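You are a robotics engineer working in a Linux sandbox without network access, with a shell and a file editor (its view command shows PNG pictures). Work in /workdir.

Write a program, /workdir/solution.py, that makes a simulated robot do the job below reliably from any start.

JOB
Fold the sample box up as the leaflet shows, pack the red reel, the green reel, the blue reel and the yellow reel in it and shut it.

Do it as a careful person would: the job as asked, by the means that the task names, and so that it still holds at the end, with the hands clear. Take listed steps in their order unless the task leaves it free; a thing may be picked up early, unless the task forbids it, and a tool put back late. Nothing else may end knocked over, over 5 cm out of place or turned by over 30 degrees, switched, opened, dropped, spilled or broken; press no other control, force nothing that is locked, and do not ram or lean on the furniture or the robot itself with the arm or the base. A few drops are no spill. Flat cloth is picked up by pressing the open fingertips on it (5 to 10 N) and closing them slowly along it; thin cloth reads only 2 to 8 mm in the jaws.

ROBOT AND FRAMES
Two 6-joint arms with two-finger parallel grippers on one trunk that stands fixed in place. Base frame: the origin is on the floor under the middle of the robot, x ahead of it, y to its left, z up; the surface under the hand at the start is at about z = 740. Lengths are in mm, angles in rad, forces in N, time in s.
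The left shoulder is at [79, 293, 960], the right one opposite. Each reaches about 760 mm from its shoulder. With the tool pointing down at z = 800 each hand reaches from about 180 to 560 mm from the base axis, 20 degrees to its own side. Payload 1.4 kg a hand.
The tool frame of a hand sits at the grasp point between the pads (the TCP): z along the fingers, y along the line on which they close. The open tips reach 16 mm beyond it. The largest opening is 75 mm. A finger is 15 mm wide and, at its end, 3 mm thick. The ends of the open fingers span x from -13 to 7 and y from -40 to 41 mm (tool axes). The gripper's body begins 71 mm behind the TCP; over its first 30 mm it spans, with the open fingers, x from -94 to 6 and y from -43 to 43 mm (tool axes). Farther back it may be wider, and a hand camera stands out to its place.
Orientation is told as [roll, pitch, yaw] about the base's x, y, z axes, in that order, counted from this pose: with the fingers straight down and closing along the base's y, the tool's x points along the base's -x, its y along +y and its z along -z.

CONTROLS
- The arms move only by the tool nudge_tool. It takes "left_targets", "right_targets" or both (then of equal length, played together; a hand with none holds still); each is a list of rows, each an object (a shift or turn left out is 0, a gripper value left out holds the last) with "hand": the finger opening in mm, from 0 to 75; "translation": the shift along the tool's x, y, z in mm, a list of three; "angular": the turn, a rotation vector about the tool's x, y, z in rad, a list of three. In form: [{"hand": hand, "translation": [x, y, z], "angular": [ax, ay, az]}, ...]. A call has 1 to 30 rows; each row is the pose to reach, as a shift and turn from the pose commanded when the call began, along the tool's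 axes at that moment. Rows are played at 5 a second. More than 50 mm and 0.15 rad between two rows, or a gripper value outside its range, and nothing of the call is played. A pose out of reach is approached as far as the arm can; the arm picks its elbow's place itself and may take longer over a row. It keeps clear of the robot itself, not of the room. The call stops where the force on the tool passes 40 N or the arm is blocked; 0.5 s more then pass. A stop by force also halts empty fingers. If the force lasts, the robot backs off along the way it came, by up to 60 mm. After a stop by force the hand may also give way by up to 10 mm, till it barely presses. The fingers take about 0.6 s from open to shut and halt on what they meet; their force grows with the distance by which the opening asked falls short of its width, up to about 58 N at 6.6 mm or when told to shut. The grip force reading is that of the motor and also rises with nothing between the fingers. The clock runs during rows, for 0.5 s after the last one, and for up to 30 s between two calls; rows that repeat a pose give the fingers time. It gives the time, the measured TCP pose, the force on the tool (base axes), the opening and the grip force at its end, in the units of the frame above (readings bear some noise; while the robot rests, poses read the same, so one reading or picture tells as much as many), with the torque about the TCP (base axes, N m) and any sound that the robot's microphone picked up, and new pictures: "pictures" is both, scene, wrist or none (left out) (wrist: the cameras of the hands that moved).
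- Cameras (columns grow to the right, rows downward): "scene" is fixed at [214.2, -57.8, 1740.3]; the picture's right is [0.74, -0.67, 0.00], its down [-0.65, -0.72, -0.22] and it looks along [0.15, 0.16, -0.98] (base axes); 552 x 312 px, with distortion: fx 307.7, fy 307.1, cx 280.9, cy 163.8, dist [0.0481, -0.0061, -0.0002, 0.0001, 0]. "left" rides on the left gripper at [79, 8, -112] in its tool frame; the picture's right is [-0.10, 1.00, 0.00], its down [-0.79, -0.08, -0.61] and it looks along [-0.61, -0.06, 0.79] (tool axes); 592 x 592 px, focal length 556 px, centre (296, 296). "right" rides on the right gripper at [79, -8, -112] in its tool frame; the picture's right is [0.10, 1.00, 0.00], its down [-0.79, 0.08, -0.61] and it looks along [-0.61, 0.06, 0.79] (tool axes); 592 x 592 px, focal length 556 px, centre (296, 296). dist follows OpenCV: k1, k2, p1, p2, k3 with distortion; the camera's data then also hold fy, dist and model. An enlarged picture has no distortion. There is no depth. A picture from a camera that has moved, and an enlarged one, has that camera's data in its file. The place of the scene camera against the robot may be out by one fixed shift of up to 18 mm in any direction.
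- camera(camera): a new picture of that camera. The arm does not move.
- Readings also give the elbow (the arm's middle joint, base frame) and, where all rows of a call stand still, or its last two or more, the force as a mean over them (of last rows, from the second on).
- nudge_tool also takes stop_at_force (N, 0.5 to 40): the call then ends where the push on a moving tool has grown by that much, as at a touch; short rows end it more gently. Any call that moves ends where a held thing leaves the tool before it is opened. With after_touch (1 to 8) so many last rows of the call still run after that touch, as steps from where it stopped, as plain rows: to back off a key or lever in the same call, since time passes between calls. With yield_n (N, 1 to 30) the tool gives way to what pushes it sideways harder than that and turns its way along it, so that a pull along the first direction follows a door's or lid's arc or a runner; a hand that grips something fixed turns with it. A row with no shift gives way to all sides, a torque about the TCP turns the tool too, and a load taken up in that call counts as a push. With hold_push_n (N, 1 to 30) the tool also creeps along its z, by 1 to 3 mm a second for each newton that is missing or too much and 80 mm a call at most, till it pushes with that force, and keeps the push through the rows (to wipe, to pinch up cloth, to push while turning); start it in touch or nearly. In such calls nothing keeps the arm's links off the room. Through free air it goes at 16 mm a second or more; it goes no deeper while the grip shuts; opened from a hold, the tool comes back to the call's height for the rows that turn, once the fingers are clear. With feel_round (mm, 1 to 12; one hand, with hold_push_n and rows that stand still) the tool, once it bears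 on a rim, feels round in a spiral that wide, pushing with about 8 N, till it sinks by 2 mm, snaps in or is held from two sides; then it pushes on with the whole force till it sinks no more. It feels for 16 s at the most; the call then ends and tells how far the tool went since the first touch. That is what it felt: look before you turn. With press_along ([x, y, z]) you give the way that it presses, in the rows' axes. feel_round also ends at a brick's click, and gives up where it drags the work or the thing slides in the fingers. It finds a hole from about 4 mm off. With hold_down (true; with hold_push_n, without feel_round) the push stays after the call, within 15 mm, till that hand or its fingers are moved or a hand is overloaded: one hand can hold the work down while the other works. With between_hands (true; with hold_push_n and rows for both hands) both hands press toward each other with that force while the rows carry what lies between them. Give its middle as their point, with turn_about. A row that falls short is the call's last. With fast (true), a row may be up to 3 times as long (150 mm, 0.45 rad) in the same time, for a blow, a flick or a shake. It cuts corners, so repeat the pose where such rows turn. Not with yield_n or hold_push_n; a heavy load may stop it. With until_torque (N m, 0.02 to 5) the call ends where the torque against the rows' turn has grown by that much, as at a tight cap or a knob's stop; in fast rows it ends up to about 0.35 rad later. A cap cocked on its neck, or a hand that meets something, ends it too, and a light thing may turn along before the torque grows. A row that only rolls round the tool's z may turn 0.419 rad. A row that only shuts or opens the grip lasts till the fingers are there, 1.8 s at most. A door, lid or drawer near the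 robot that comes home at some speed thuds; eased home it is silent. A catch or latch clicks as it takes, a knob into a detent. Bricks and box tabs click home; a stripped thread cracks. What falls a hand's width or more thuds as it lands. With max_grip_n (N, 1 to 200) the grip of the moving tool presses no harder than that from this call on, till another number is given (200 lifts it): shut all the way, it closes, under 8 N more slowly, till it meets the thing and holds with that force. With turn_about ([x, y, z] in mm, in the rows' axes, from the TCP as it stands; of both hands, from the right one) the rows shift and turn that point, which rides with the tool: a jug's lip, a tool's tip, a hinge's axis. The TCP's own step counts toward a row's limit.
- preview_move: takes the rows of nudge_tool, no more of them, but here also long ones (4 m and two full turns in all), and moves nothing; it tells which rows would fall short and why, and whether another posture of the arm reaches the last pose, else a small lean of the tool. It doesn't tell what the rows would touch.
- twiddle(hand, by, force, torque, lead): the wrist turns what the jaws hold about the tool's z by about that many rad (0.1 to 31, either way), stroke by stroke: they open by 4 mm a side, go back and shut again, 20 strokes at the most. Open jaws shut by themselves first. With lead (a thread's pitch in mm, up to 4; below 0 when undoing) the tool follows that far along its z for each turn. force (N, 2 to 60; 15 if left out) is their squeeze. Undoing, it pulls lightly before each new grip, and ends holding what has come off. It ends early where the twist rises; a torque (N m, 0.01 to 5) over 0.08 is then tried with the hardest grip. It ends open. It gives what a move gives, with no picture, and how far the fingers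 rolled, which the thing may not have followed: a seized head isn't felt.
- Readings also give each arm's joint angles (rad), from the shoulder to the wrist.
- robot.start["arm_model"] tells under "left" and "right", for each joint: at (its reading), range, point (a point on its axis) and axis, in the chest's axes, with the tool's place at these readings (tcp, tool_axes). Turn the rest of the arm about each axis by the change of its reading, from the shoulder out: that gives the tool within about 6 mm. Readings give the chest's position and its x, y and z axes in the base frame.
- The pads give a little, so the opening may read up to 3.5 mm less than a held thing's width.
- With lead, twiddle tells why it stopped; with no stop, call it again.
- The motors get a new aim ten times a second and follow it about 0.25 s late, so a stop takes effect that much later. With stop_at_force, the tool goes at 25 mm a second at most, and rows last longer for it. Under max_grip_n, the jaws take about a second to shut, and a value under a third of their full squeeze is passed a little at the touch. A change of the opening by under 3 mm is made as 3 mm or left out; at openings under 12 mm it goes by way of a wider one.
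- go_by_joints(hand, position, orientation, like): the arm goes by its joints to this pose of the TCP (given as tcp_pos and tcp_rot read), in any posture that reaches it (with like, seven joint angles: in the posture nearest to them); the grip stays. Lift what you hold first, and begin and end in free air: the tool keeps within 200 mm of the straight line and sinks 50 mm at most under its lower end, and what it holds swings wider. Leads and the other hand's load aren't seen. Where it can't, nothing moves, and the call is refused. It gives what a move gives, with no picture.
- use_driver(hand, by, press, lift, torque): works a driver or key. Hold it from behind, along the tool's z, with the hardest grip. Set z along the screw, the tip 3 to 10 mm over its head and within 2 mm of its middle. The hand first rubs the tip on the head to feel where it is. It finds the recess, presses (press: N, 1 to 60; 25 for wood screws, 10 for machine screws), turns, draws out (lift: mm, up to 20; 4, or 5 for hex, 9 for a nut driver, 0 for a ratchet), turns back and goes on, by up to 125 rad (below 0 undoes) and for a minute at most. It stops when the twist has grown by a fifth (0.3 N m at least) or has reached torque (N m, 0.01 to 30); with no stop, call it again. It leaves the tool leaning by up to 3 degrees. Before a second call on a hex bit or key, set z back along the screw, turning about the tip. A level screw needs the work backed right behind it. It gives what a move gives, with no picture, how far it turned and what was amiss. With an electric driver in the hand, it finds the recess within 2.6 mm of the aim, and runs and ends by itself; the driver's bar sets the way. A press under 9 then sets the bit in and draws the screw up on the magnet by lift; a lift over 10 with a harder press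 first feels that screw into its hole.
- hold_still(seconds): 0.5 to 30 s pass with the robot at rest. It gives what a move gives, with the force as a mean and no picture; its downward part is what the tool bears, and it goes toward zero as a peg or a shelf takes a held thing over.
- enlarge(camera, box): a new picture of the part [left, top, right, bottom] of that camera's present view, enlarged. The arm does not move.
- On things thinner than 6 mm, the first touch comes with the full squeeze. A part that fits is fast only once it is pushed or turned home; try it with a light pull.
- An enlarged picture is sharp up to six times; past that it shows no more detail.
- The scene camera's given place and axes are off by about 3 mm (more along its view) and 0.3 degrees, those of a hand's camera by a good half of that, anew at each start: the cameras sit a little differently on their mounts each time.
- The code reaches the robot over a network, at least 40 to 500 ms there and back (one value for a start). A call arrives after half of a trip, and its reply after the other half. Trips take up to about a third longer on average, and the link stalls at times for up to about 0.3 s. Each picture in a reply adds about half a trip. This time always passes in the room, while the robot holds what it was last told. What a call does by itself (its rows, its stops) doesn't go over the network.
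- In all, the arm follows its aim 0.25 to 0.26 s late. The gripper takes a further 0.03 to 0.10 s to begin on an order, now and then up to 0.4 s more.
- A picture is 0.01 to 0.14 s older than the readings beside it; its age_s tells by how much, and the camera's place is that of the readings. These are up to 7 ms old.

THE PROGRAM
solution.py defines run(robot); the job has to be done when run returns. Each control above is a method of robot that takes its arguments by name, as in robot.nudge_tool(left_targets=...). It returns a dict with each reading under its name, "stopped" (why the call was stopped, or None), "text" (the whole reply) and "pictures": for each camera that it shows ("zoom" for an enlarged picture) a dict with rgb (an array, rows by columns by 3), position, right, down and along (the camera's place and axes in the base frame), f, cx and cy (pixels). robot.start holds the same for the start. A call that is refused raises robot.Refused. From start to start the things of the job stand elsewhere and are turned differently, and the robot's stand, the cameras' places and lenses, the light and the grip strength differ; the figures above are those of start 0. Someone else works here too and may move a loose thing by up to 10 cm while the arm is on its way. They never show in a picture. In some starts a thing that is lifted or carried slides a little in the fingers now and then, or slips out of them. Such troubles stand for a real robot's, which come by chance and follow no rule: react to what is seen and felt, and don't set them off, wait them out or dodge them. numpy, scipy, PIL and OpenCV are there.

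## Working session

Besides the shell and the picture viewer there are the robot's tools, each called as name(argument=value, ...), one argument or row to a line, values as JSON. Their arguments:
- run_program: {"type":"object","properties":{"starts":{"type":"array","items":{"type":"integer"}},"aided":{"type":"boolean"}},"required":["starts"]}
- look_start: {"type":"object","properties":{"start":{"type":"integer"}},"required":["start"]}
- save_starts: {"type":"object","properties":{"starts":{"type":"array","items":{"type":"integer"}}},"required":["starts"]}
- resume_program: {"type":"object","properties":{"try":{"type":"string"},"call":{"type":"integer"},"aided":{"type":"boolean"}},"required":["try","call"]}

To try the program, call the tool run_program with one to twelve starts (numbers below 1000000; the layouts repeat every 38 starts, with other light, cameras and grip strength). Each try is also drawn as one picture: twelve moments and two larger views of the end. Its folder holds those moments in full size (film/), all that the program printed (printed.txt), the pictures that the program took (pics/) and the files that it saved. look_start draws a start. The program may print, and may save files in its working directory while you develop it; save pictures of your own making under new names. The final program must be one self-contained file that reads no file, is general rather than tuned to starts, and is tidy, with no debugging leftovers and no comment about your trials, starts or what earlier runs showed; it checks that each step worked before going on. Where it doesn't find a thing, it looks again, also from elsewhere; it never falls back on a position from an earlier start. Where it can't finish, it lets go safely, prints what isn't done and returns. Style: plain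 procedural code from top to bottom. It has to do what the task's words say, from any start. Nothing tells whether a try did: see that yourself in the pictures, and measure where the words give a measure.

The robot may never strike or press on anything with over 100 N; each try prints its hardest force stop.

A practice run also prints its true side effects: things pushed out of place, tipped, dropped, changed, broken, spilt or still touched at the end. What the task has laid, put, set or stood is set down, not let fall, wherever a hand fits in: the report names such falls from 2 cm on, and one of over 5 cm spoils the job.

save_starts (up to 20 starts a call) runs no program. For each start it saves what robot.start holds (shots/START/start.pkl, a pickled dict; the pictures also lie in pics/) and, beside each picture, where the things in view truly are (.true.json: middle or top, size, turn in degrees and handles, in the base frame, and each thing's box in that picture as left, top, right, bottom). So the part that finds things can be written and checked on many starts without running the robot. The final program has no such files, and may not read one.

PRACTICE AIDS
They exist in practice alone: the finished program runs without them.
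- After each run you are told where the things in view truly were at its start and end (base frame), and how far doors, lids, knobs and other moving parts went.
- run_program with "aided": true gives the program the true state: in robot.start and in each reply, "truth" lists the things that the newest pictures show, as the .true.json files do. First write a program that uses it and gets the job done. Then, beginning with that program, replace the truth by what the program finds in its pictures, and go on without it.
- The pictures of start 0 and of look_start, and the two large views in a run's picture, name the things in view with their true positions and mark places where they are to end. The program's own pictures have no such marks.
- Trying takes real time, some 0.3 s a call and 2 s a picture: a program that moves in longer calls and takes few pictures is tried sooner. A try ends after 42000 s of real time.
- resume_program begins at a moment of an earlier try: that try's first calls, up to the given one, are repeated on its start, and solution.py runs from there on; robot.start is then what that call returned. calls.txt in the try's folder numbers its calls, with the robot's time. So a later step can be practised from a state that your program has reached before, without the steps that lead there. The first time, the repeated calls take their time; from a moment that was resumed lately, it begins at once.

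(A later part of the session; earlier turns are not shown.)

```bash
cd /workdir; cat src/a_arm.py
```

```text
"""Folds a roll-front mailer from its flat blank, packs four reels in it and shuts it.

Lengths are in mm.  The box frame has its origin on the table under the middle of the box's
floor, u towards the lid, v to the left and z up.
"""
import re
from types import SimpleNamespace

import cv2
import numpy as np
from scipy.optimize import least_squares, minimize
from scipy.spatial.transform import Rotation

TABLE = 740.0
HANDS = ('left', 'right')
SIDE = {'left': 1, 'right': -1}
OTHER = {'left': 'right', 'right': 'left'}
X, Y, UP = np.eye(3)

# What is known at present: the box's place (x, y, heading), the angles of its creases in degrees, and the arms.
now = SimpleNamespace(robot=None, reply=None, sounds='', box=None, first_x=None, folds={}, arms={})


class Trouble(Exception):
    """A step did not go as planned."""


# ---------------------------------------------------------------- kinematics

JOINTS = [0, 1, 3, 4, 5, 6]                                  # the joints that move
STIFFNESS = np.array([80, 80, 80, 10, 10, 10.0])             # N m / rad
FRICTION = np.array([4, 13, 11, 10, 8, 8.0]) / 1000          # rad by which a joint trails its aim
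PLAY = np.array([2.4, 0, 0, 0, 0, 0]) / 1000                 # backlash behind the encoders, rad
FLEX = 0.1                                                   # give behind the encoders, as a share of the motor's
# An arm's errors: joint zeros, shift and turn of its foot, shift and turn of its camera.
ERROR_SPREAD = np.array([.01, .03, .03, .06, .03, .03, 8, 4, 3, .012, .02, .025, 1.3, 1.3, 1.3, .003, .003, .003])


def turn(axis, angle):
    x, y, z = axis
    cross = np.array([[0, -z, y], [z, 0, -x], [-y, x, 0]])
    return np.eye(3) + np.sin(angle) * cross + (1 - np.cos(angle)) * cross @ cross


def matrix(rotvec):
    return Rotation.from_rotvec(rotvec).as_matrix()


def vector(rotation):
    return Rotation.from_matrix(rotation).as_rotvec()


DOWN = np.diag([-1.0, 1.0, -1.0])


def facing(heading, lean=0.0):
    """Tool axes with the camera looking along the heading and the fingers leaning that way."""
    return turn(UP, heading) @ turn(Y, -lean) @ DOWN


def forward(arm, q):
    """Nominal tool position, tool axes and Jacobian at the joint angles q."""
    R, shift, points, axes = np.eye(3), np.zeros(3), [], []
    for point, axis, angle in zip(arm.points, arm.axes, q - arm.zero):
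        points.append(R @ point + shift)
        axes.append(R @ axis)
        step = turn(axis, angle)
        shift, R = shift + R @ (point - step @ point), R @ step
    p, axes = R @ arm.tcp + shift, np.array(axes)
    return p, R @ arm.tool, np.vstack([np.cross(axes, p - np.array(points)).T, axes.T])


def inverse(arm, p, R, q):
    """Joint angles near q that put the tool at a true pose, and how far they miss it."""
    foot, tilt = arm.points[0], matrix(arm.error[9:12])
    p, R = foot + tilt.T @ (p - foot - arm.error[6:9]), tilt.T @ R
    weight = np.array([1, 1, 1, 200, 200, 200.0])
    for _ in range(60):
        at, axes, J = forward(arm, q)
        miss = np.r_[p - at, vector(R @ axes.T)] * weight
        if np.abs(miss).max() < .05:
            break
        J = J * weight[:, None]
        step = np.linalg.solve(J.T @ J + 25 * np.eye(6), J.T @ miss)
        q = q + step * min(1, .4 / np.abs(step).max())
    return q, np.abs(miss).max()


def true_pose(arm, q, error=None):
    """Tool pose at the true joint angles q, with the foot where it really stands."""
    error = arm.error if error is None else error
    p, R, _ = forward(arm, q)
    foot, tilt = arm.points[0], matrix(error[9:12])
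    return foot + error[6:9] + tilt @ (p - foot), tilt @ R


def joints_read(hand):
    return np.array(now.reply[hand + '_joint angles'])[JOINTS]


def joints_unflexed(hand):
    """The joint readings, less the give that the encoders do not see."""
    arm, q = now.arms[hand], joints_read(hand)
    return q - FLEX * (arm.aim - q) - PLAY * arm.trail / FRICTION


def tool_pose(hand):
    arm = now.arms[hand]
    return true_pose(arm, joints_unflexed(hand) + arm.error[:6])


def opening(hand):
    return now.reply[hand + '_opening']


# ---------------------------------------------------------------- motion

def call(control, **arguments):
    try:
        reply = getattr(now.robot, control)(**arguments)
    except now.robot.Refused as refusal:
        raise Trouble(f'{control} was refused: {refusal}')
    if 'left_tcp_pos' in reply:
        now.reply = reply
    now.sounds += ' '.join(line for line in reply['text'].split('\n') if line.startswith('heard'))
    return reply


def way(at, axes, tip=(0, 0, 0), push=(0, 0, 0), jaw=None, rows=None, twist=(0, 0, 0)):
    """A waypoint: the tool point `tip` is to be at `at`, and to give the force `push` and the torque `twist` (N mm)."""
    return dict(at=np.array(at, float), axes=axes, tip=np.array(tip, float), push=np.array(push, float), jaw=jaw, rows=rows,
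                twist=np.array(twist, float))


def take_reading(hand):
    """Takes the arm's measured pose for its commanded one, as the robot does after a stop."""
    arm = now.arms[hand]
    arm.sent = np.array(now.reply[hand + '_tcp_pos']), Rotation.from_euler('xyz', now.reply[hand + '_tcp_rot']).as_matrix() @ DOWN
    arm.aim, arm.trail = joints_read(hand), np.zeros(6)
    arm.q = arm.aim + arm.error[:6]
    arm.goal = way(*true_pose(arm, arm.q))


def anchor(hand):
    """Commands the arm to where it is, so that the next rows start from a known pose."""
    take_reading(hand)
    call('go_by_joints', hand=hand, position=list(now.reply[hand + '_tcp_pos']), orientation=list(now.reply[hand + '_tcp_rot']))


def set_up(robot):
    now.robot, now.reply = robot, robot.start
    chest = np.array(robot.start['chest position'])
    for hand in HANDS:
        model = robot.start['arm_model'][hand]
        axes = np.array(model['axis'])[JOINTS]
        now.arms[hand] = SimpleNamespace(
            zero=np.array(model['at'])[JOINTS], limits=np.array(model['range'])[JOINTS],
            points=np.array(model['point'])[JOINTS] + chest, axes=axes / np.linalg.norm(axes, axis=1)[:, None],
            tcp=np.array(model['tcp']) + chest, tool=Rotation.from_matrix(np.array(model['tool_axes']).T).as_matrix(),
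            error=np.zeros(18))
        anchor(hand)


def between(start, end, step, angle, least=1):
    """Poses from just after `start` up to `end`, at most a step and an angle apart."""
    swing = vector(start[1].T @ end[1])
    n = int(max(least, np.ceil(np.linalg.norm(end[0] - start[0]) / step), np.ceil(np.linalg.norm(swing) / angle)))
    return [(start[0] + (end[0] - start[0]) * i / n, start[1] @ matrix(swing * i / n)) for i in range(1, n + 1)]


def filled_in(hand, ways, step):
    """One waypoint for each row of the path through `ways`."""
    last, rows = now.arms[hand].goal, []
    for w in ways:
        if w['jaw'] is None:
            w = dict(w, jaw=last['jaw'])
        jaw = opening(hand) if last['jaw'] is None else last['jaw']
        start = last['at'] + last['axes'] @ (w['tip'] - last['tip']), last['axes']
        poses = between(start, (w['at'], w['axes']), step, .11, w['rows'] or max(1, np.linalg.norm(w['push'] - last['push']) // 6))
        for i, (at, axes) in enumerate(poses, 1):
            share = i / len(poses)
            push, twist = (last[key] + (w[key] - last[key]) * share for key in ('push', 'twist'))
            rows.append(way(at, axes, w['tip'], push, None if w['jaw'] is None else jaw + (w['jaw'] - jaw) * share, twist=twist))
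        last = w
    return rows


def aims(hand, rows):
    """For each row the joints' aim, led by their friction and by the give that its push needs."""
    arm = now.arms[hand]
    q, trail, out = arm.q, arm.trail, []
    for row in rows:
        reached, miss = inverse(arm, row['at'] - row['axes'] @ row['tip'], row['axes'], q)
        q, trail = reached, np.clip(trail + 3 * (reached - q), -FRICTION, FRICTION)
        _, R, J = forward(arm, q)
        torque = J.T @ np.r_[row['push'], np.cross(R @ row['tip'], row['push']) + row['twist']] / 1000
        aim = q - arm.error[:6] + (1 + FLEX) * (trail + torque / STIFFNESS) + PLAY * trail / FRICTION
        room = np.minimum(aim - arm.limits[:, 0], arm.limits[:, 1] - aim).min()
        out.append(SimpleNamespace(q=q, trail=trail, aim=aim, goal=row, room=room if miss < 1 else -1, pose=forward(arm, aim)[:2]))
    return out


def move(step=30, settle=1, options=None, **paths):
    """Moves the named hands through their waypoints together."""
    rows = {hand: filled_in(hand, ways if isinstance(ways, list) else [ways], step) for hand, ways in paths.items()}
    count = max(map(len, rows.values())) + settle
    plans = {hand: aims(hand, r + r[-1:] * (count - len(r))) for hand, r in rows.items()}
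    for hand, plan in plans.items():
        if min(row.room for row in plan) < 0:
            raise Trouble(f'the {hand} hand cannot reach {min(plan, key=lambda row: row.room).goal["at"].round()}')
    while count:
        count -= play({hand: plan[-count:] for hand, plan in plans.items()}, options or {})


def play(plans, options):
    """Sends as much of the plans as one call takes, and tells how many of their rows are done."""
    targets, numbers, poses = {hand: [] for hand in plans}, [], {hand: now.arms[hand].sent for hand in plans}
    for number, rows in enumerate(zip(*plans.values())):
        parts = max(len(between(poses[hand], row.pose, 48, .145)) for hand, row in zip(plans, rows))
        if len(numbers) + parts > 30:
            break
        numbers += [number] * parts
        for hand, row in zip(plans, rows):
            start, axes = now.arms[hand].sent
            jaw = {} if row.goal['jaw'] is None else {'hand': float(np.clip(row.goal['jaw'], 0, 75))}
            targets[hand] += [dict(jaw, translation=(axes.T @ (p - start)).tolist(), angular=vector(axes.T @ R).tolist())
                              for p, R in between(poses[hand], row.pose, 48, .145, parts)]
            poses[hand] = row.pose
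    reply = call('nudge_tool', **{hand + '_targets': rows for hand, rows in targets.items()}, **options)
    if reply['stopped'] or 'out of reach' in reply['text']:
        for hand in plans:
            take_reading(hand)
        slipped = re.search(r'row (\d+) \((\w+) hand\): the held thing left', reply['text'])
        if slipped and targets[slipped[2]][int(slipped[1]) - 1].get('hand'):         # the open fingers only brushed it
            return numbers[int(slipped[1]) - 1]
        raise Trouble(f"a move was cut short: {reply['stopped'] or 'out of reach'}")
    for hand, plan in plans.items():
        arm, row = now.arms[hand], plan[numbers[-1]]
        arm.sent, arm.q, arm.trail, arm.aim, arm.goal = row.pose, row.q, row.trail, row.aim, row.goal
    return numbers[-1] + 1


def lag(hand):
    """How far the tool's point is from its waypoint."""
    w = now.arms[hand].goal
    p, R = tool_pose(hand)
    return w['at'] - p - R @ w['tip']


def needed_push(hand, most):
    """The push that takes up most of the hand's lag."""
    arm = now.arms[hand]
    _, R, J = forward(arm, arm.q)
    J = J[:3] + np.cross(J[3:].T, R @ arm.goal['tip']).T
    push = arm.goal['push'] + .7 * np.linalg.solve(J * (1 + FLEX) / STIFFNESS @ J.T / 1000, lag(hand))
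    return push * min(1, most / np.linalg.norm(push))


def travel(hand, goal, height=885):
    """Waypoints up, across in joint space and down to the goal."""
    arm = now.arms[hand]
    ends = []
    for w in arm.goal, goal:
        p = w['at'] - w['axes'] @ w['tip']
        ends.append((np.array([p[0], p[1], max(p[2], height)]), w['axes']))
    lowest, highest = (arm.limits + [.04, -.04]).T + arm.error[:6]
    start, end = inverse(arm, *ends[0], arm.q)[0], posture(hand, *ends[1])
    ways = []
    for q in np.linspace(start, end, int(np.abs(end - start).max() / .15) + 2):
        p, R = true_pose(arm, q)
        q = inverse(arm, np.maximum(p, [-np.inf, -np.inf, height]), R, q)[0]
        ways.append(way(*true_pose(arm, np.clip(q, lowest, highest))))
    ways[-1]['jaw'] = goal['jaw']
    return ways + [goal]


def posture(hand, p, R):
    """The elbow-up joint angles for a pose, with the wrist rolled the short way."""
    arm = now.arms[hand]
    reach = p - arm.points[0]
    azimuth = np.arctan2(reach[1], reach[0])
    heading = np.arctan2(-R[0, 1], R[1, 1])
    roll = (heading - azimuth + np.pi) % (2 * np.pi) - np.pi
    sense = np.sign(arm.axes[0][2])
    return inverse(arm, p, R, np.array([sense * azimuth, .6, 1.7, 1, 1.57, -sense * roll]))[0]


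def in_reach(hand, w, margin=.04):
    arm, p = now.arms[hand], w['at'] - w['axes'] @ w['tip']
    q, miss = inverse(arm, p, w['axes'], posture(hand, p, w['axes']))
    q = q - arm.error[:6]
    return miss < 1 and np.minimum(q - arm.limits[:, 0], arm.limits[:, 1] - q).min() > margin


def park(*hands):
    for hand in hands:
        move(**{hand: travel(hand, way([250, SIDE[hand] * 300, 930], facing(0), jaw=75))})


def raised(w, height):
    return dict(w, at=w['at'] + UP * height)


def stay(hand, push):
    """The waypoint where a hand has really got to."""
    w = now.arms[hand].goal
    return dict(w, at=w['at'] - lag(hand), push=np.array(push, float), twist=np.zeros(3), rows=3)


def grip(hand, w, force):
    """Shuts the fingers at a waypoint and tells the opening that is left."""
    now.arms[hand].goal['jaw'] = 0
    move(settle=2, options=dict(max_grip_n=force), **{hand: dict(w, jaw=0, rows=5)})
    return opening(hand)


def lift_off(hand, height=70):
    w = now.arms[hand].goal
    move(**{hand: [way(w['at'], w['axes'], w['tip']), way(w['at'] + UP * height, w['axes'], w['tip'])]})


def work(hand, ways, holder=None, most=16, down=None, least=None):
    """Takes a hand through waypoints with whatever push they need, while the holder takes that push up."""
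    held = holder and now.arms[holder].goal
    for w in ways:
        push = needed_push(hand, most)
        if least is not None:
            push = push + least * max(0, 1 - push @ least / (least @ least))
        paths = {hand: dict(w, push=push if down is None else np.r_[push[:2], -down])}
        if holder:
            level = paths[hand]['push'] * [1, 1, 0] * .7
            paths[holder] = dict(held, push=held['push'] * UP - level, twist=-np.cross(w['at'] - held['at'], level) * UP)
        move(**paths)


def ease_off(hand, ways, holder):
    """Takes a hand back through waypoints while its push dies away."""
    push, held = now.arms[hand].goal['push'], now.arms[holder].goal
    move(**{hand: [dict(w, push=push * max(0, 1 - 2 * i / len(ways))) for i, w in enumerate(ways, 1)],
            holder: dict(held, push=held['push'] * UP, twist=np.zeros(3), rows=len(ways) // 2)})


def let_go():
    """Takes both hands off whatever they were at, and parks them."""
    for hand in HANDS:
        eased = dict(stay(hand, (0, 0, 0)), jaw=None)
        move(options=dict(max_grip_n=200), **{hand: [eased, dict(eased, jaw=min(75, opening(hand) + 20))]})
    for hand in sorted(HANDS, key=lambda hand: -tool_pose(hand)[0][2]):
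        p, R = tool_pose(hand)
        back = -R[:, 2] * 25 * (p[2] < 880)
        move(step=12, **{hand: [way(p + back, R), way(p + back + UP * np.clip(850 - p[2], 0, 60), R)]})
        anchor(hand)
        park(hand)


def in_box(u, v, z):
    """A point of the box frame in the base frame."""
    return turn(UP, now.box[2]) @ [u, v, z] + [now.box[0], now.box[1], TABLE]


def with_box(axes):
    """Axes or a direction of the box frame in the base frame."""
    return turn(UP, now.box[2]) @ axes
```

```bash
cd /workdir; cat src/b_eye.py
```

```text
# ---------------------------------------------------------------- the blank

CARD = 2.8


def both_sides(cuts):
    return cuts + [[(u, -v) for u, v in reversed(cut)] for cut in cuts]


# Panel: its parent, a point and the axis of its crease, and its cut edges (card on the left hand).
PANELS = {
    'base': (None, (0, 0), (1, 0), both_sides([[(-67, 26.3), (-67, 62.7), (-62.1, 62.7), (-62.1, 26.3), (-67, 26.3)]])),
    'front': ('base', (-71.6, 0), (0, 1), both_sides([[(-76, 81.8), (-119, 81.8)]])),
    'top': ('front', (-119.7, 0), (0, 1), both_sides([[(-120, 78.2), (-126, 78.2)]])),
    'inner': ('top', (-126.4, 0), (0, 1), both_sides([[(-127, 78.2), (-170.7, 75.3), (-170.7, 61), (-173.9, 59.5),
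                                                       (-173.9, 28.5), (-170.7, 27), (-170.7, 0)]])),
    'back': ('base', (71.5, 0), (0, -1), both_sides([[(119, 80.8), (72, 80.8)]])),
    'lid': ('back', (119.6, 0), (0, -1), both_sides([[(250.7, 76.8), (244, 76.8)]])),
    'tuck': ('lid', (250.7, 0), (0, -1), both_sides([[(290.2, 0), (290.2, 60.3), (251, 71.5)]])),
    'left side': ('base', (0, 81.5), (1, 0), [[(67.7, 128.1), (-67.7, 128.1)]]),
    'left front ear': ('left side', (-68.2, 0), (0, 1), [[(-68.5, 126.4), (-107, 126.4), (-127, 116.2), (-127, 83.9), (-68.5, 83.9)]]),
    'left back ear': ('left side', (68.2, 0), (0, -1), [[(68.5, 84.1), (122.6, 84.1), (122.6, 117), (103.5, 126.4), (68.5, 126.4)]]),
    'left wing': ('lid', (0, 76.9), (1, 0), [[(243.5, 77.5), (229, 115.8), (168.5, 115.8), (155, 108.5), (139.5, 98),
                                              (131, 90), (126.5, 83), (125, 77.5)]]),
}
PANELS.update({
    name.replace('left', 'right'): (parent.replace('left', 'right'), (at[0], -at[1]), (-axis[0], axis[1]), both_sides(cuts)[1:])
    for name, (parent, at, axis, cuts) in PANELS.items() if 'left' in name})


def panel_pose(name, folds):
    """Turn and shift that take a panel's middle plane from the flat blank to its folded place."""
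    parent, at, axis, _ = PANELS[name]
    if parent is None:
        return np.eye(3), UP * CARD / 2
    R, shift = panel_pose(parent, folds)
    hinge, fold = np.array([*at, 0]), turn([*axis, 0], np.radians(folds.get(name, 0)))
    return R @ fold, shift + R @ (hinge - fold @ hinge)


def lies_flat(name, folds):
    return name is None or abs(folds.get(name, 0)) < 3 and lies_flat(PANELS[name][0], folds)


def hangs_on(name, creases):
    return name is not None and (name in creases or hangs_on(PANELS[name][0], creases))


def panel_shape(name):
    """The convex outline of a panel in the flat blank."""
    corners = [(u, v) for u in (-71.5, 71.5) for v in (-81.5, 81.5)] if name == 'base' else sum(PANELS[name][3], [])
    return cv2.convexHull(np.float32(corners))[:, 0]


def flat_edges(names, step=3):
    """Points along the upper cut edges of flat panels, and the edges' outward normals."""
    points, along = [], []
    for cut in (cut for name in names for cut in PANELS[name][3]):
        for a, b in zip(cut, cut[1:]):
            a, b = np.array([*a, CARD]), np.array([*b, CARD])
            length = np.linalg.norm(b - a)
            n = max(1, int(length / step))
            points += [a + (b - a) * (i + .5) / n for i in range(n)]
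            along += [(b - a) / length] * n
    return np.array(points), np.cross(along, UP)


def placed(points, box):
    return points @ turn(UP, box[2]).T + [box[0], box[1], TABLE]


# ---------------------------------------------------------------- pictures

REDNESS = np.float32([1, -1.45, .45])                        # of log colours; tells card from wood in any light


def shoot(hand):
    """A hand camera's picture, with what is needed to tell where it was taken from."""
    view = dict(call('camera', camera=hand)['pictures'][hand], hand=hand, q=joints_unflexed(hand), jaw=opening(hand))
    p, R, _ = forward(now.arms[hand], joints_read(hand))
    axes = Rotation.from_matrix(np.column_stack([view['right'], view['down'], view['along']])).as_matrix()
    view['mount'] = R.T @ (view['position'] - p), R.T @ axes
    return view


def camera_pose(view, error=None):
    arm = now.arms[view['hand']]
    error = arm.error if error is None else error
    p, R = true_pose(arm, view['q'] + error[:6], error)
    return p + R @ (view['mount'][0] + error[12:15]), R @ matrix(error[15:18]) @ view['mount'][1]


def project(view, pose, points):
    d = (points - pose[0]) @ pose[1]
    return view['f'] * d[..., :2] / np.maximum(d[..., 2:], 1) + [view['cx'] - .5, view['cy'] - .5]


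def past_fingers(view):
    """The mask of what a hand camera sees past its own gripper."""
    mask, gap = np.ones(np.shape(view['rgb'])[:2], np.uint8), view['jaw'] / 2
    parts = [[(x, s * y, z) for xs, ys, z in (((7, -8), (gap, gap + 3), 16), ((7, -80), (gap, gap + 27), -60)) for x in xs for y in ys]
             for s in (1, -1)] + [[(x, y, z) for x in (7, -94) for y in (-65, 65) for z in (-62, -100)]]
    for part in parts:
        cv2.fillConvexPoly(mask, cv2.convexHull(project(view, view['mount'], np.array(part)).round().astype(np.int32)), 0)
    return cv2.erode(mask, np.ones((9, 9)))


def edge_maps(view, blur):
    """Slopes of brightness and of hue, where the picture shows card or table top, and that mask."""
    rgb = np.asarray(view['rgb']).astype(np.float32)
    bright = np.log(cv2.GaussianBlur(rgb, (0, 0), blur) + 8)[..., 1]
    hue = np.log(cv2.GaussianBlur(rgb, (0, 0), max(blur, 1.5)) + 8) @ REDNESS
    r, g, b = cv2.split(cv2.GaussianBlur(rgb, (0, 0), 1))
    warm = ((r > 1.15 * b) & (g > 25) & (r > .98 * g)).astype(np.uint8)
    warm = cv2.morphologyEx(warm, cv2.MORPH_CLOSE, cv2.getStructuringElement(cv2.MORPH_ELLIPSE, (19, 19)))
    warm = cv2.erode(warm * past_fingers(view), np.ones((7, 7)), borderValue=0).astype(np.float32)
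    slopes = [cv2.Sobel(image, cv2.CV_32F, dx, 1 - dx) * gain / 8 * warm
              for image, gain in ((bright, blur / .03), (hue, max(blur, 1.5) / .012)) for dx in (1, 0)]
    return np.stack(slopes, -1), warm


def pixel_edges(view, pose, points, normals):
    """Edge points in the picture, and their outward normals there."""
    pixels = project(view, pose, points)
    along = project(view, pose, points + np.cross(UP, normals)) - pixels
    across = np.stack([along[:, 1], -along[:, 0]], -1) / (np.linalg.norm(along, axis=1, keepdims=True) + 1e-9)
    return pixels, across * np.sign(((project(view, pose, points + normals) - pixels) * across).sum(1))[:, None]


def edge_score(slopes, across):
    bright = -(slopes[..., 0] * across[..., 0] + slopes[..., 1] * across[..., 1])
    hue = -(slopes[..., 2] * across[..., 0] + slopes[..., 3] * across[..., 1])
    return bright / (1 + np.abs(bright) / 2) + .6 * hue / (1 + np.abs(hue))


def sample(image, pixels):
    return cv2.remap(image, pixels[..., 0].astype(np.float32), pixels[..., 1].astype(np.float32), cv2.INTER_LINEAR)


# ---------------------------------------------------------------- calibration

BOX_SPREAD = np.array([15, 15, .05])
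# Where a left hand's camera studies the blank from: u, v, z, heading, lean and sideways roll.
STUDY = [(-10, 30, 120, 0, 0, 0), (0, 130, 110, -1.5, 0, 0), (120, 110, 80, -1.5, .2, 0), (60, -20, 70, 0, .2, -.55),
         (10, 90, 70, -.3, .1, .45), (20, -30, 110, .7, .1, 0), (30, 120, 100, -2.2, .1, 0)]


def nudged(pose, change):
    return pose[0] + change[:3], pose[1] @ matrix(change[3:])


def coarse_match(view, pose, points, normals, span):
    """The camera pose, turned so that the blank's outline falls best on the picture's edges."""
    slopes, _ = edge_maps(view, 2.5)
    height, width = slopes.shape[:2]
    dx, dy = (grid.reshape(-1, 1) for grid in np.meshgrid(*[np.arange(-span, span + 1, 3)] * 2))
    best = -np.inf, pose
    for roll in np.radians(np.arange(-6, 6.1, 1.5)):
        rolled = nudged(pose, np.array([0, 0, 0, 0, 0, roll]))
        pixels, across = pixel_edges(view, rolled, points[::2], normals[::2])
        x, y = ((pixels - [view['cx'], view['cy']]) / view['f']).T.clip(-1, 1)
        columns = (pixels[:, 0] + dx * (1 + x * x) + dy * x * y + .5).clip(0, width - 1).astype(int)
        rows = (pixels[:, 1] + dy * (1 + y * y) + dx * x * y + .5).clip(0, height - 1).astype(int)
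        scores = edge_score(slopes[rows, columns], across).sum(1)
        k = scores.argmax()
        if scores[k] > best[0]:
            best = scores[k], nudged(rolled, np.array([0, 0, 0, dy[k, 0], -dx[k, 0], 0]) / view['f'])
    return best[1]


def match_outline(view, span):
    """Pairs the flat blank's edge points with edges in the picture; None if too few of them agree."""
    outline, normals = flat_edges(PANELS)
    points, normals = placed(outline, now.box), normals @ turn(UP, now.box[2]).T
    start = coarse_match(view, camera_pose(view), points, normals, span)
    change, spread = np.zeros(6), np.array([10, 10, 10, .05, .05, .05])
    maps = {blur: edge_maps(view, blur) for blur in (1, 2)}
    for reach in 14, 10, 7, 5, 3, 2.5:
        slopes, warm = maps[2 if reach > 6 else 1]
        pixels, across = pixel_edges(view, nudged(start, change), points, normals)
        offsets = np.arange(-reach, reach + .01, .5)
        scores = edge_score(sample(slopes, pixels[:, None] + offsets[:, None] * across[:, None]), across[:, None])
        k = (scores * (1 - .3 * (offsets / reach) ** 2)).argmax(1)
        strength, seen = scores.max(1).clip(0, 1), sample(warm, pixels[:, None])[:, 0] > .9
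        use = seen & (strength > .35) & (k > 0) & (k < len(offsets) - 1)
        if use.sum() < 30:
            return None
        match = SimpleNamespace(view=view, points=outline[use], across=across[use], weight=strength[use],
                                pixels=(pixels + offsets[k, None] * across)[use])
        change = least_squares(lambda c: np.r_[misfit(match, nudged(start, c), now.box), c / spread], change,
                               loss='soft_l1' if reach > 6 else 'cauchy', f_scale=reach / 4, x_scale=spread).x
    agree = (np.abs(misfit(match, nudged(start, change), now.box) / match.weight) < 1.5).sum()
    return match if agree > 50 and agree > .6 * seen.sum() else None


def misfit(match, pose, box):
    pixels = project(match.view, pose, placed(match.points, box))
    return ((pixels - match.pixels) * match.across).sum(1) * match.weight


def set_error(arm, error):
    arm.q, arm.error = arm.q + error[:6] - arm.error[:6], error
    arm.goal = way(*true_pose(arm, arm.q), jaw=arm.goal['jaw'])


def fit_errors(matches, box):
    """Fits both arms' errors and the blank's place to all the pictures of the blank; tells by how many pixels each misses."""
    spread = np.r_[ERROR_SPREAD, ERROR_SPREAD, BOX_SPREAD]

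    def residuals(x):
        errors = {'left': x[:18], 'right': x[18:36]}
        return np.concatenate([misfit(m, camera_pose(m.view, errors[m.view['hand']]), box + x[36:]) for m in matches] + [x / spread * 3])

    def loss(z):
        soft = np.arange(len(z)) < len(z) - len(spread)
        root = np.where(soft, np.sqrt(1 + z), 1)
        return np.array([np.where(soft, 2 * (root - 1), z), 1 / root, np.where(soft, -.5 / root ** 3, 0)])

    start = np.r_[now.arms['left'].error, now.arms['right'].error, now.box - box]
    x = least_squares(residuals, start, loss=loss, f_scale=1.5, x_scale=spread, ftol=1e-4).x
    now.box = box + x[36:]
    set_error(now.arms['left'], x[:18])
    set_error(now.arms['right'], x[18:36])
    return [float(np.median(np.abs(misfit(m, camera_pose(m.view), now.box) / m.weight))) for m in matches]


def calibrate(hands):
    """Looks at the flat blank from several sides with each hand and fits the arms' errors to that."""
    matches, box = [], now.box
    for hand in hands:
        s, own = SIDE[hand], []
        for u, v, z, heading, lean, roll in STUDY:
            w = way(in_box(u, s * v, z), with_box(turn(X, s * roll) @ facing(s * heading, lean)), jaw=75)
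            if in_reach(hand, w, .07):
                move(settle=2, **{hand: travel(hand, w, 800)})
                match = match_outline(shoot(hand), 60 if own else 120)
                if match:
                    own.append(match)
                    misses = fit_errors(matches + own, box)
        park(hand)
        if len(own) < 2 * len(hands) or max(misses) > 3.5:
            for arm in now.arms.values():
                set_error(arm, np.zeros(18))
            raise Trouble('the pictures of the blank do not agree')
        matches += own


# ---------------------------------------------------------------- finding the box

ANGLES = np.arange(0, 116)


def panels_without(creases):
    """The panels that can be seen and do not hang on the named creases."""
    hidden = ['inner', 'left front ear', 'right front ear'] * ('inner' in now.folds)
    return [name for name in PANELS if not hangs_on(name, [*creases, *hidden]) and not (hidden and name == 'base')]


def in_sight(points, eye, folds):
    """Which points of the box frame no panel hides from the eye."""
    free = points[:, 2] > -1
    for name in PANELS:
        R, shift = panel_pose(name, folds)
        start, ray = (points - shift) @ R, (eye - points) @ R
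        share = -start[:, 2] / np.where(np.abs(ray[:, 2]) < 1e-6, 1e-6, ray[:, 2])
        hit, shape = (start + share[:, None] * ray)[:, None, :2], panel_shape(name)
        side, to = np.roll(shape, -1, 0) - shape, hit - shape
        inside = (side[:, 0] * to[..., 1] - side[:, 1] * to[..., 0] > 0).all(1)
        free &= ~(inside & (share > .02) & (share < 1) & (np.abs(start[:, 2]) > CARD / 2))
    return free


def seen_edges(view, names, folds):
    """The panels' cut edges that a view should show: points, directions and whether they lie on the table."""
    parts = []
    for name in names:
        (R, shift), flat = panel_pose(name, folds), lies_flat(name, folds)
        points, normals = flat_edges([name])
        points[:, 2] = CARD / 2 * flat
        parts.append(np.column_stack([points @ R.T + shift, np.cross(UP, normals) @ R.T, np.full(len(points), flat)]))
    edges = np.concatenate(parts)
    eye = (view['pose'][0] - in_box(0, 0, 0)) @ turn(UP, now.box[2])
    return edges[in_sight(edges[:, :3], eye, folds)]


def study(hand):
    """A hand camera's picture with its maps of edges, one coarse and one fine."""
    view = shoot(hand)
    view['pose'], view['maps'] = camera_pose(view), []
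    slopes, warm = edge_maps(view, 1)
    gx, gy = slopes[..., 0::2], slopes[..., 1::2]
    for blur in 3, 1.2:
        bands = [cv2.GaussianBlur(product.sum(2), (0, 0), blur + 2) for product in (gx * gx, 2 * gx * gy, gy * gy)]
        view['maps'].append((edge_maps(view, blur)[0], np.dstack(bands + [warm])))
    return view


def likeness(view, level, edges, box):
    """For each edge point how well the picture bears it out, from -1 to 1; 0 where it cannot tell."""
    start, end = (project(view, view['pose'], placed(edges[:, :3] + edges[:, 3:6] * k, box)) for k in (0, 1))
    along = end - start
    length = np.linalg.norm(along, axis=1)
    x, y = -along[:, 1] / (length + 1e-9), along[:, 0] / (length + 1e-9)
    slopes, bands = (sample(image, start[:, None])[:, 0] for image in view['maps'][level])
    band = np.sqrt((bands[:, 0] * x * x + bands[:, 1] * x * y + bands[:, 2] * y * y).clip(0))
    score = np.where(edges[:, 6], edge_score(slopes, np.stack([x, y], -1)) / 1.6, band / (band + 1.2))
    return (score.clip(-.2, 1) - .3) * (bands[:, 3] > .9) * (length / 2).clip(0, 1)


def place_box(view, names, reach=27):
    """Fits the box's place to the edges of the named panels; tells whether they were found."""
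    edges, spread = seen_edges(view, names, now.folds), np.array([reach, reach, reach / 150])
    middle = edges[:, :2].mean(0)

    def moved(change):
        heading = now.box[2] + change[2]
        return np.r_[(in_box(*middle, 0) - turn(UP, heading) @ [*middle, 0])[:2] + change[:2], heading]

    def cost(share, level):
        return 2 * share @ share - likeness(view, level, edges, moved(share * spread)).sum()

    grid = np.stack(np.meshgrid(*[np.linspace(-1, 1, 2 * int(reach / n) + 1) for n in (2.2, 2.2, 3.3)]), -1).reshape(-1, 3)
    share = min(grid, key=lambda share: cost(share, 0))
    for level in 0, 1:
        simplex = share + np.r_[np.zeros((1, 3)), np.eye(3) / reach]
        share = minimize(cost, share, (level,), 'Nelder-Mead', options=dict(initial_simplex=simplex, xatol=.005, fatol=.01)).x
    scores = likeness(view, 1, edges, moved(share * spread))
    for telling in np.abs(edges[:, 3]) < .8, np.abs(edges[:, 4]) < .8:
        if (scores[telling] > 0).sum() < max(10, .55 * (scores[telling] != 0).sum()):
            return False
    now.box = view['box'] = moved(share * spread)
    return True


def crease_scores(view, name, names):
    """For each angle of a crease, how well a picture bears out the named panels' edges; edges that overlap count once."""
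    scores = []
    for angle in ANGLES:
        edges = seen_edges(view, names, {**now.folds, name: angle}) * [1, 1, 1, 1, 1, 1, 0]
        pixels = project(view, view['pose'], placed(edges[:, :3], view['box']))
        crowd = np.exp(-((pixels[:, None] - pixels) ** 2).sum(2) / 18).sum(1)
        scores.append((likeness(view, 1, edges, view['box']) / crowd).sum())
    return scores - np.median(scores)


def read_creases(views, creases):
    """Sets the creases to the angles that fit the pictures best; tells whether all of them were found."""
    for i, name in enumerate(creases):
        names = panels_without([crease for crease in creases[i + 1:] if hangs_on(crease, [name])])
        scores = sum(crease_scores(view, name, names) for view in views)
        best = np.argmax(scores - .03 * np.abs(ANGLES - now.folds.get(name, 0)))
        if scores[best] < 3:
            return False
        now.folds[name] = float(ANGLES[best])
    return True


def card_map(view, xs, ys):
    """The table as the scene camera sees it, x along the rows: by how much each spot is redder than those round it."""
    axes = np.array([view['right'], view['down'], view['along']])
    d = (np.stack(np.meshgrid(xs, ys, TABLE + CARD, indexing='ij'), -1)[:, :, 0] - view['position']) @ axes.T
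    flat = d[..., :2] / d[..., 2:]
    square, (k1, k2) = (flat ** 2).sum(2, keepdims=True), view.get('dist', (0, 0))[:2]
    pixels = flat * (1 + k1 * square + k2 * square ** 2) * view['f'] + [view['cx'] - .5, view['cy'] - .5]
    rgb = cv2.GaussianBlur(sample(np.float32(view['rgb']), pixels), (0, 0), 1)
    r, g, b = cv2.split(rgb)
    warm = cv2.erode(np.float32((r > 1.2 * b) & (r > g) & (g > 25) & (r < 250)), np.ones((3, 3)))
    hue = np.log(rgb + 8) @ REDNESS
    around = cv2.GaussianBlur(hue * warm, (0, 0), 12) / (cv2.GaussianBlur(warm, (0, 0), 12) + 1e-6)
    return np.clip((hue - around) / .015, -1, 1) * warm


def silhouette(eye, heading, step, half):
    """The outline of the box on the table, seen from the eye: positive just inside and negative just outside."""
    mask = np.zeros((2 * half + 1, 2 * half + 1), np.float32)
    for name in PANELS:
        R, shift = panel_pose(name, now.folds)
        rays = (panel_shape(name) @ R[:, :2].T + shift) @ turn(UP, heading).T - eye
        shadow = (eye + rays * (CARD - eye[2]) / rays[:, 2:])[:, 1::-1]
        cv2.fillConvexPoly(mask, np.int32(np.round(shadow / step + half)), 1)
    mask = cv2.morphologyEx(mask, cv2.MORPH_CLOSE, np.ones((3, 3)))
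    return mask - cv2.GaussianBlur(mask, (0, 0), 6)


def locate():
    """Finds the box to within a few centimetres with the scene camera."""
    view, step, half = call('camera', camera='scene')['pictures']['scene'], 2.5, 130
    xs, ys = np.arange(180 - half * step, 580 + half * step, step), np.arange(-220 - half * step, 220 + half * step, step)
    card, found = card_map(view, xs, ys), []
    for heading in np.radians(np.arange(-60, 60, 1.5)):
        model = silhouette(view['position'] - [380, 0, TABLE], heading, step, half)
        _, score, _, (column, row) = cv2.minMaxLoc(cv2.matchTemplate(card, model, cv2.TM_CCORR))
        found.append((score, xs[row + half], ys[column + half], heading))
    now.box = np.array(max(found)[1:])


def look_at(hand, point, distance, heading=0, lean=0):
    """Aims a hand's camera at a point, leaning no more than asked unless the arm needs it."""
    ways = [way(point, facing(heading, lean + more), (-35, 0, distance), jaw=75) for more in np.arange(0, .8, .05)]
    move(settle=2, **{hand: travel(hand, next((w for w in ways if in_reach(hand, w, .08)), ways[-1]), 850)})


def survey(hand, look, *creases):
    """Updates the box's place and the angles of the named creases; a look is a point (u, v), a distance and a heading."""
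    u, v, distance, heading = look
    views = []
    for swing, farther in (.45, 0), (-.45, 0), (0, 25), (None, 25), (.3, 50), (-.3, 50):
        if swing is None and not views:
            park(hand)
            locate()
        look_at(hand, in_box(u, v, 0), distance + farther, now.box[2] + heading - SIDE[hand] * (swing or 0))
        view = study(hand)
        if place_box(view, panels_without(creases)):
            views = [earlier for earlier in views if np.linalg.norm((earlier['box'] - now.box) * [1, 1, 100]) < 6] + [view]
            if len(views) > 1 and read_creases(views, creases):
                now.box = np.mean([view['box'] for view in views], axis=0)
                return views
    raise Trouble('the box is not as it should be')
```

```bash
cd /workdir; cat src/c_steps.py
```

```text
# ---------------------------------------------------------------- holding and moving the box

TIP = (4, 0, 16)
OVERVIEW = (-5, 0, 135, 0)


def on_panel(name, folds, at, fingers, spine, tip=(0, 0, 16), push=(0, 0, 0), jaw=None):
    """A waypoint told in the flat blank's axes and carried along by a folded panel.

    The fingers point along `fingers`, and their straight backs look as nearly as they can along `spine`.
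    """
    R, shift = panel_pose(name, {**now.folds, **folds})
    z = np.array(fingers) / np.linalg.norm(fingers)
    y = np.cross(z, spine) / np.linalg.norm(np.cross(z, spine))
    return way(in_box(*(R @ at + shift)), with_box(R @ np.column_stack([np.cross(y, z), y, z])), tip, with_box(R @ push), jaw)


def landing(w, push):
    """Waypoints that touch down gently and then press."""
    return [raised(w, 6), dict(w, rows=3), dict(w, push=-UP * push)]


def hold_down(hand, u, v, push=14, jaw=40, lean=.5):
    """Presses the box on the table with two open fingertips, leaning away from the other hand."""
    w = way(in_box(u, v, 2), with_box(facing(-1.4 * SIDE[hand], lean)), TIP, jaw=jaw)
    move(**{hand: travel(hand, raised(w, 58), 840)})
    move(step=12, **{hand: landing(w, push)})


def on_side(angle, u, h=14, jaw=0, lean=0):
    """The left hand's fingers on both faces of the left side wall, their tips h above its crease."""
    return on_panel('left side', {'left side': angle}, (u, 81.5 + h, 0), (np.sin(lean), -np.cos(lean), 0), -X, jaw=jaw)


def take_side(u, h=14, lean=0):
    angle = now.folds['left side']
    move(left=travel('left', on_side(angle, u, 75, 30, lean)))
    move(step=15, left=on_side(angle, u, h, 30, lean))
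    if not 1 < grip('left', on_side(angle, u, h, 0, lean), 200) < 7:
        raise Trouble('the side wall is not between the fingers')


def let_side_go(u):
    angle = (now.folds['left side'] + 90) / 2
    move(left=[on_side(90, u), on_side(angle, u, 14, 30), on_side(angle, u, 75, 30)])


def shift_box(goal):
    """Slides the box to a place by its left side wall."""
    take_side(-20)
    move(step=10, left=on_side(90, -20))
    now.box = np.array(goal, float)
    move(step=10, settle=2, left=on_side(90, -20))
    let_side_go(-20)


def slide_blank(hand, goal):
    """Slides and turns the blank under two fingertips that press on a side wall and its back ear."""
    def at(z):
        return way(in_box(74, 105 * SIDE[hand], z), with_box(facing(-SIDE[hand] * np.pi / 2, .25)), TIP, jaw=75)

    start, swing = at(2), goal[2] - now.box[2]
    move(**{hand: travel(hand, at(30), 830)})
    move(step=8, **{hand: landing(start, 16)})
    now.box = np.array(goal, float)
    end = dict(at(2), axes=turn(UP, np.clip(swing / 2, -.07, .07)) @ at(2)['axes'])      # the fingertips slip as they turn
    shift = end['at'] - start['at']
    drag = shift / max(np.linalg.norm(shift), 10) * 6 - UP * 16
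    move(step=8, **{hand: [dict(start, push=drag), dict(end, push=drag, rows=12)]})
    work(hand, [end] * 2, most=22, down=16)
    move(**{hand: stay(hand, (0, 0, 0))})
    lift_off(hand)


def is_at(place):
    """Whether the box lies straight ahead, between the nearest and the farthest x of a place."""
    x, y, heading = now.box
    if now.folds.get('left side', 0) < 60:
        return place[0] <= x <= place[2] and abs(y) < 18 and abs(heading) < .1
    return place[0] <= x <= place[2] and abs(y) < 15 and abs(y + 250 * heading) < 14 and abs(heading) < .045


def get_ready(hand, place, look, *creases):
    """Surveys the box and brings it to a place (nearest, best and farthest x) unless it is there."""
    for _ in range(6):
        expected = is_at(place)
        views = survey(hand, look, *creases) if expected else survey(hand, OVERVIEW)
        if is_at(place):
            if expected:
                return views
        elif now.folds.get('left side', 0) < 60:
            slide_blank(hand, (place[1], 0, 0))
        else:
            park(*{hand} - {'left'})
            shift_box((place[1], 0, 0))
            park(*{'left'} - {hand})
    raise Trouble('the box does not stay in its place')


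MIDDLE = (325, 350, 378)


def lay_out():
    """Finds the blank, calibrates the arms on it and slides it to the middle."""
    park(*HANDS)
    locate()
    now.first_x = now.first_x or now.box[0]
    if not is_at(MIDDLE):
        hand = 'left' if now.box[2] > 0 else 'right'
        calibrate([hand])
        get_ready(hand, MIDDLE, OVERVIEW)
        park(hand)
    calibrate(HANDS)


# ---------------------------------------------------------------- side walls, wings and tuck

def flap(name, hand, hinge, inward, length, heading, leans, rolls=(-.15, -.48)):
    """A flap and how a hand gets at it: a point of its crease, the way in from there, and the leans to break and to fold it."""
    inward = np.array([*inward, 0.0])
    return SimpleNamespace(name=name, hand=hand, hinge=np.array([*hinge, CARD]), inward=inward, length=length, rolls=rolls,
                           axes=[facing(heading, lean) for lean in leans], sense=np.sign(facing(heading)[:, 1] @ inward))


def astride(f, finger, across, z, roll, gap, push=0, jaw=None, rows=None):
    """The open hand astride a crease, with its inner (1) or outer (-1) fingertip or their middle (0)
    so far inside the crease and over the card, rolled inwards."""
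    return way(in_box(*(f.hinge + f.inward * across + UP * z)), with_box(turn(np.cross(UP, f.inward), roll) @ f.axes[0]),
               (4, finger * f.sense * (gap / 2 + 1.5), 16), -UP * push, gap if jaw is None else jaw, rows)


def break_crease(f):
    """One fingertip holds the blank down while the other takes the flap by its edge and lifts it."""
    hand, out, push = f.hand, -f.length - 8, 27
    move(options=dict(max_grip_n=15), **{hand: astride(f, -1, out, 10, -.05, 74)})
    move(step=6, **{hand: [astride(f, -1, out, -CARD - .5, -.05, 74), astride(f, -1, out, -CARD, -.05, 74, 3),
                           astride(f, 0, out + 38.5, -1.4, -.026, 74, 14)]})
    now.arms[hand].goal['jaw'] = 0
    move(**{hand: astride(f, 0, out + 42, -1.4, -.026, 74, push, 0, 4)})
    inside, ways = opening(hand) + 1.5 - f.length, []
    for angle in np.radians(np.arange(0, 51, 2.5)):
        y, z = inside + f.length * np.cos(angle), f.length * np.sin(angle) - 1.4
        roll = np.arctan2(z, y) + .01
        ways.append(astride(f, 1, inside, 0, roll, np.hypot(y, z) - 1.5, push, 0, 1))
    move(**{hand: ways})
    gap = now.arms[hand].goal['jaw'] = opening(hand)
    move(**{hand: [astride(f, 1, inside, 0, roll, gap, rows=3), astride(f, 1, inside, 8, roll, 75), astride(f, 0, -10, 60, 0, 74)]})
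    now.folds[f.name] = 22


def sweep(f, upto):
    """The outer finger's pad takes the raised flap by its edge and carries it over, then its tip presses it down."""
    hand, holder, start, gap = f.hand, OTHER[f.hand], now.folds[f.name], 32

    def pad(across, z, roll):
        axes = with_box(turn(np.cross(UP, f.inward), roll) @ f.axes[1])
        return way(in_box(*(f.hinge + f.inward * across + UP * (z - CARD / 2))), axes, (4, -f.sense * gap / 2, 16), jaw=gap)

    def on_arc(degrees):
        a, roll = np.radians(degrees), np.interp(degrees, [70, 135], f.rolls)
        out, normal = np.array([-np.cos(a), np.sin(a)]), np.array([np.sin(a), np.cos(a)])
        depth = np.interp(degrees, [50, 85], [min(f.length * np.sin(np.radians(start)) - 4, 12), 11])
        along = out if a > np.pi / 2 + roll else np.array([np.sin(roll), np.cos(roll)])
        return pad(*(out * f.length - normal * CARD / 2 - along * depth), roll)

    first, inward = on_arc(start), with_box(f.inward)
    outside = dict(first, at=first['at'] - inward * 9)
    move(step=12, **{hand: [raised(outside, 40), outside, first, dict(first, push=inward * 2)]})
    work(hand, [on_arc(a) for a in np.arange(start + 3, 70, 6)], holder, 8, least=inward * 2)
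    work(hand, [on_arc(a) for a in np.r_[np.arange(max(start + 3, 72), upto, 6), upto, upto]], holder, 8)
    ease_off(hand, [on_arc(a) for a in np.arange(upto, 55, -8)] + [pad(-f.length * .6, f.length + 25, f.rolls[0])], holder)
    now.folds[f.name] = .59 * upto - 6


def raise_flap(f, place, look, hold, uptos, least):
    """Breaks a flap's crease and folds it so far over that it springs back to no less than an angle."""
    hand, other = f.hand, OTHER[f.hand]
    for _ in range(8):
        get_ready(hand, place, look, f.name)
        if now.folds[f.name] >= least:
            return park(hand)
        move(**{hand: travel(hand, astride(f, 0, -10, 70, 0, 74), 840)})
        if now.folds[f.name] < 13:
            break_crease(f)
        else:
            hold_down(other, *hold)
            sweep(f, uptos[int(now.folds[f.name] > 40)])
            lift_off(other)
            park(other)
    raise Trouble(f'the {f.name} does not stay up')


def raise_side(hand):
    s = SIDE[hand]
    f = flap(hand + ' side', hand, (22, 81.5 * s), (0, -s), 46.6, 0, (.2, .2))
    raise_flap(f, MIDDLE, (-20, 55 * s, 135, 0), (12, -48 * s), (138, 142), 68)


def raise_tuck():
    f = flap('tuck', 'left', (250.7, 40), (-1, 0), 39.5, -np.pi / 2, (.65, .65), (-.1, -.1))
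    raise_flap(f, (228, 255, 262), (225, 50, 110, -np.pi / 2), (150, -50, 14, 40, .7), (105, 115), 48)


def raise_wing(hand):
    s = SIDE[hand]
    f = flap(hand + ' wing', hand, (190, 76.9 * s), (0, -s), 39, 0, (.45, .2))
    raise_flap(f, (230, 260, 285), (160, 80 * s, 90, 0), (175, -38 * s), (170, 178), 87)


# ---------------------------------------------------------------- the ears

def ear(hand, end):
    """The name of an ear; end is -1 in front and 1 behind."""
    return f"{hand} {'front' if end < 0 else 'back'} ear"


def break_ear(hand, end):
    """Pinches an ear and turns it about its crease."""
    s, name = SIDE[hand], ear(hand, end)
    upto, radius = (66, 46) if end < 0 else (60, 41)

    def at(angle, jaw, h=26):
        return on_panel(name, {name: angle}, (end * (68.2 + radius), s * (81.5 + h), 0), (0, -s, 0), -X, jaw=jaw)

    first = now.folds[name]
    while upto > 45 and not in_reach(hand, at(upto, 0)):
        upto -= 2
    move(**{hand: travel(hand, at(first, 36, 75))})
    move(step=15, **{hand: at(first, 36)})
    grip(hand, at(first, 0), 16)
    move(**{hand: [at(a, 0) for a in np.linspace(first, upto, int((upto - first) / 6))]})
    rest = upto * .53
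    move(**{hand: [at(a, 0) for a in np.linspace(upto, rest + 15, 6)] + [at(rest + 5, 30), at(rest, 30, 80)]})
    now.folds[name] = upto * .47


def squeeze_ear(hand, end, upto):
    """One finger backs the side wall while the other sweeps the ear round towards it."""
    s, name, radius = SIDE[hand], ear(hand, end), 38
    edge, farthest = (7, 30) if end > 0 else (-19, 20)

    def at(angle, force=0, h=26, clear=0):
        a = np.radians(angle)
        inner = np.sin(a) * min(radius, farthest / max(np.cos(a), .1)) - np.interp(angle, [50, 90, 120], [10, 0, -1.5])
        gap = max(inner + 2 + clear, 15 if angle < 90 else 0)
        beyond = min(radius * np.cos(a), farthest) + 1.5 * np.sin(a)
        point = end * (68.2 + beyond), s * (81.5 + h), inner + np.interp(angle, [90, 130], [0, 4])
        push = force * np.array([-end * np.sin(a) ** .5, 0, max(0, np.cos(a))])
        return on_panel(hand + ' side', {}, point, (0, -s, 0), -X, (edge, -s * gap / 2, 16), push, gap)

    start, rest = now.folds[name] - 18, .59 * upto - 7
    move(**{hand: travel(hand, at(start, 0, 75, 10))})
    move(step=15, **{hand: [at(start, 0, 26, 10)] + [at(a, 1.3, 26, np.interp(a, [110, 135], [10, 0]))
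                                                     for a in np.linspace(start, min(upto, 165), 20)]})
    if upto > 165:
        grip(hand, at(175), 12)
    move(**{hand: [at(a) for a in np.linspace(upto - 4, rest - 16, 24)] + [at(rest - 19, 0, 80, 6)]})
    now.folds[name] = rest


def fold_ears(hand):
    """Folds a side's ears in.  The right front one is left short, so that it springs against the front wall."""
    s, other = SIDE[hand], OTHER[hand]
    goals = {-1: (172, 75) if hand == 'left' else (128, 48), 1: (172, 80)}
    for attempt in range(4):
        get_ready(hand, MIDDLE, (-45, 55 * s, 160, 0), hand + ' side', ear(hand, -1), ear(hand, 1))
        ends = [end for end, (_, least) in goals.items() if now.folds[ear(hand, end)] < least]
        if not ends or attempt == 3:
            break
        park(hand)
        hold_down(other, -5, -52 * s, 12)
        for end in ends:
            if now.folds[ear(hand, end)] < 18:
                break_ear(hand, end)
            squeeze_ear(hand, end, goals[end][0])
        lift_off(other)
        park(other)
    park(hand)
    if ends:
        raise Trouble(f'the {ear(hand, ends[0])} does not stay in')
```

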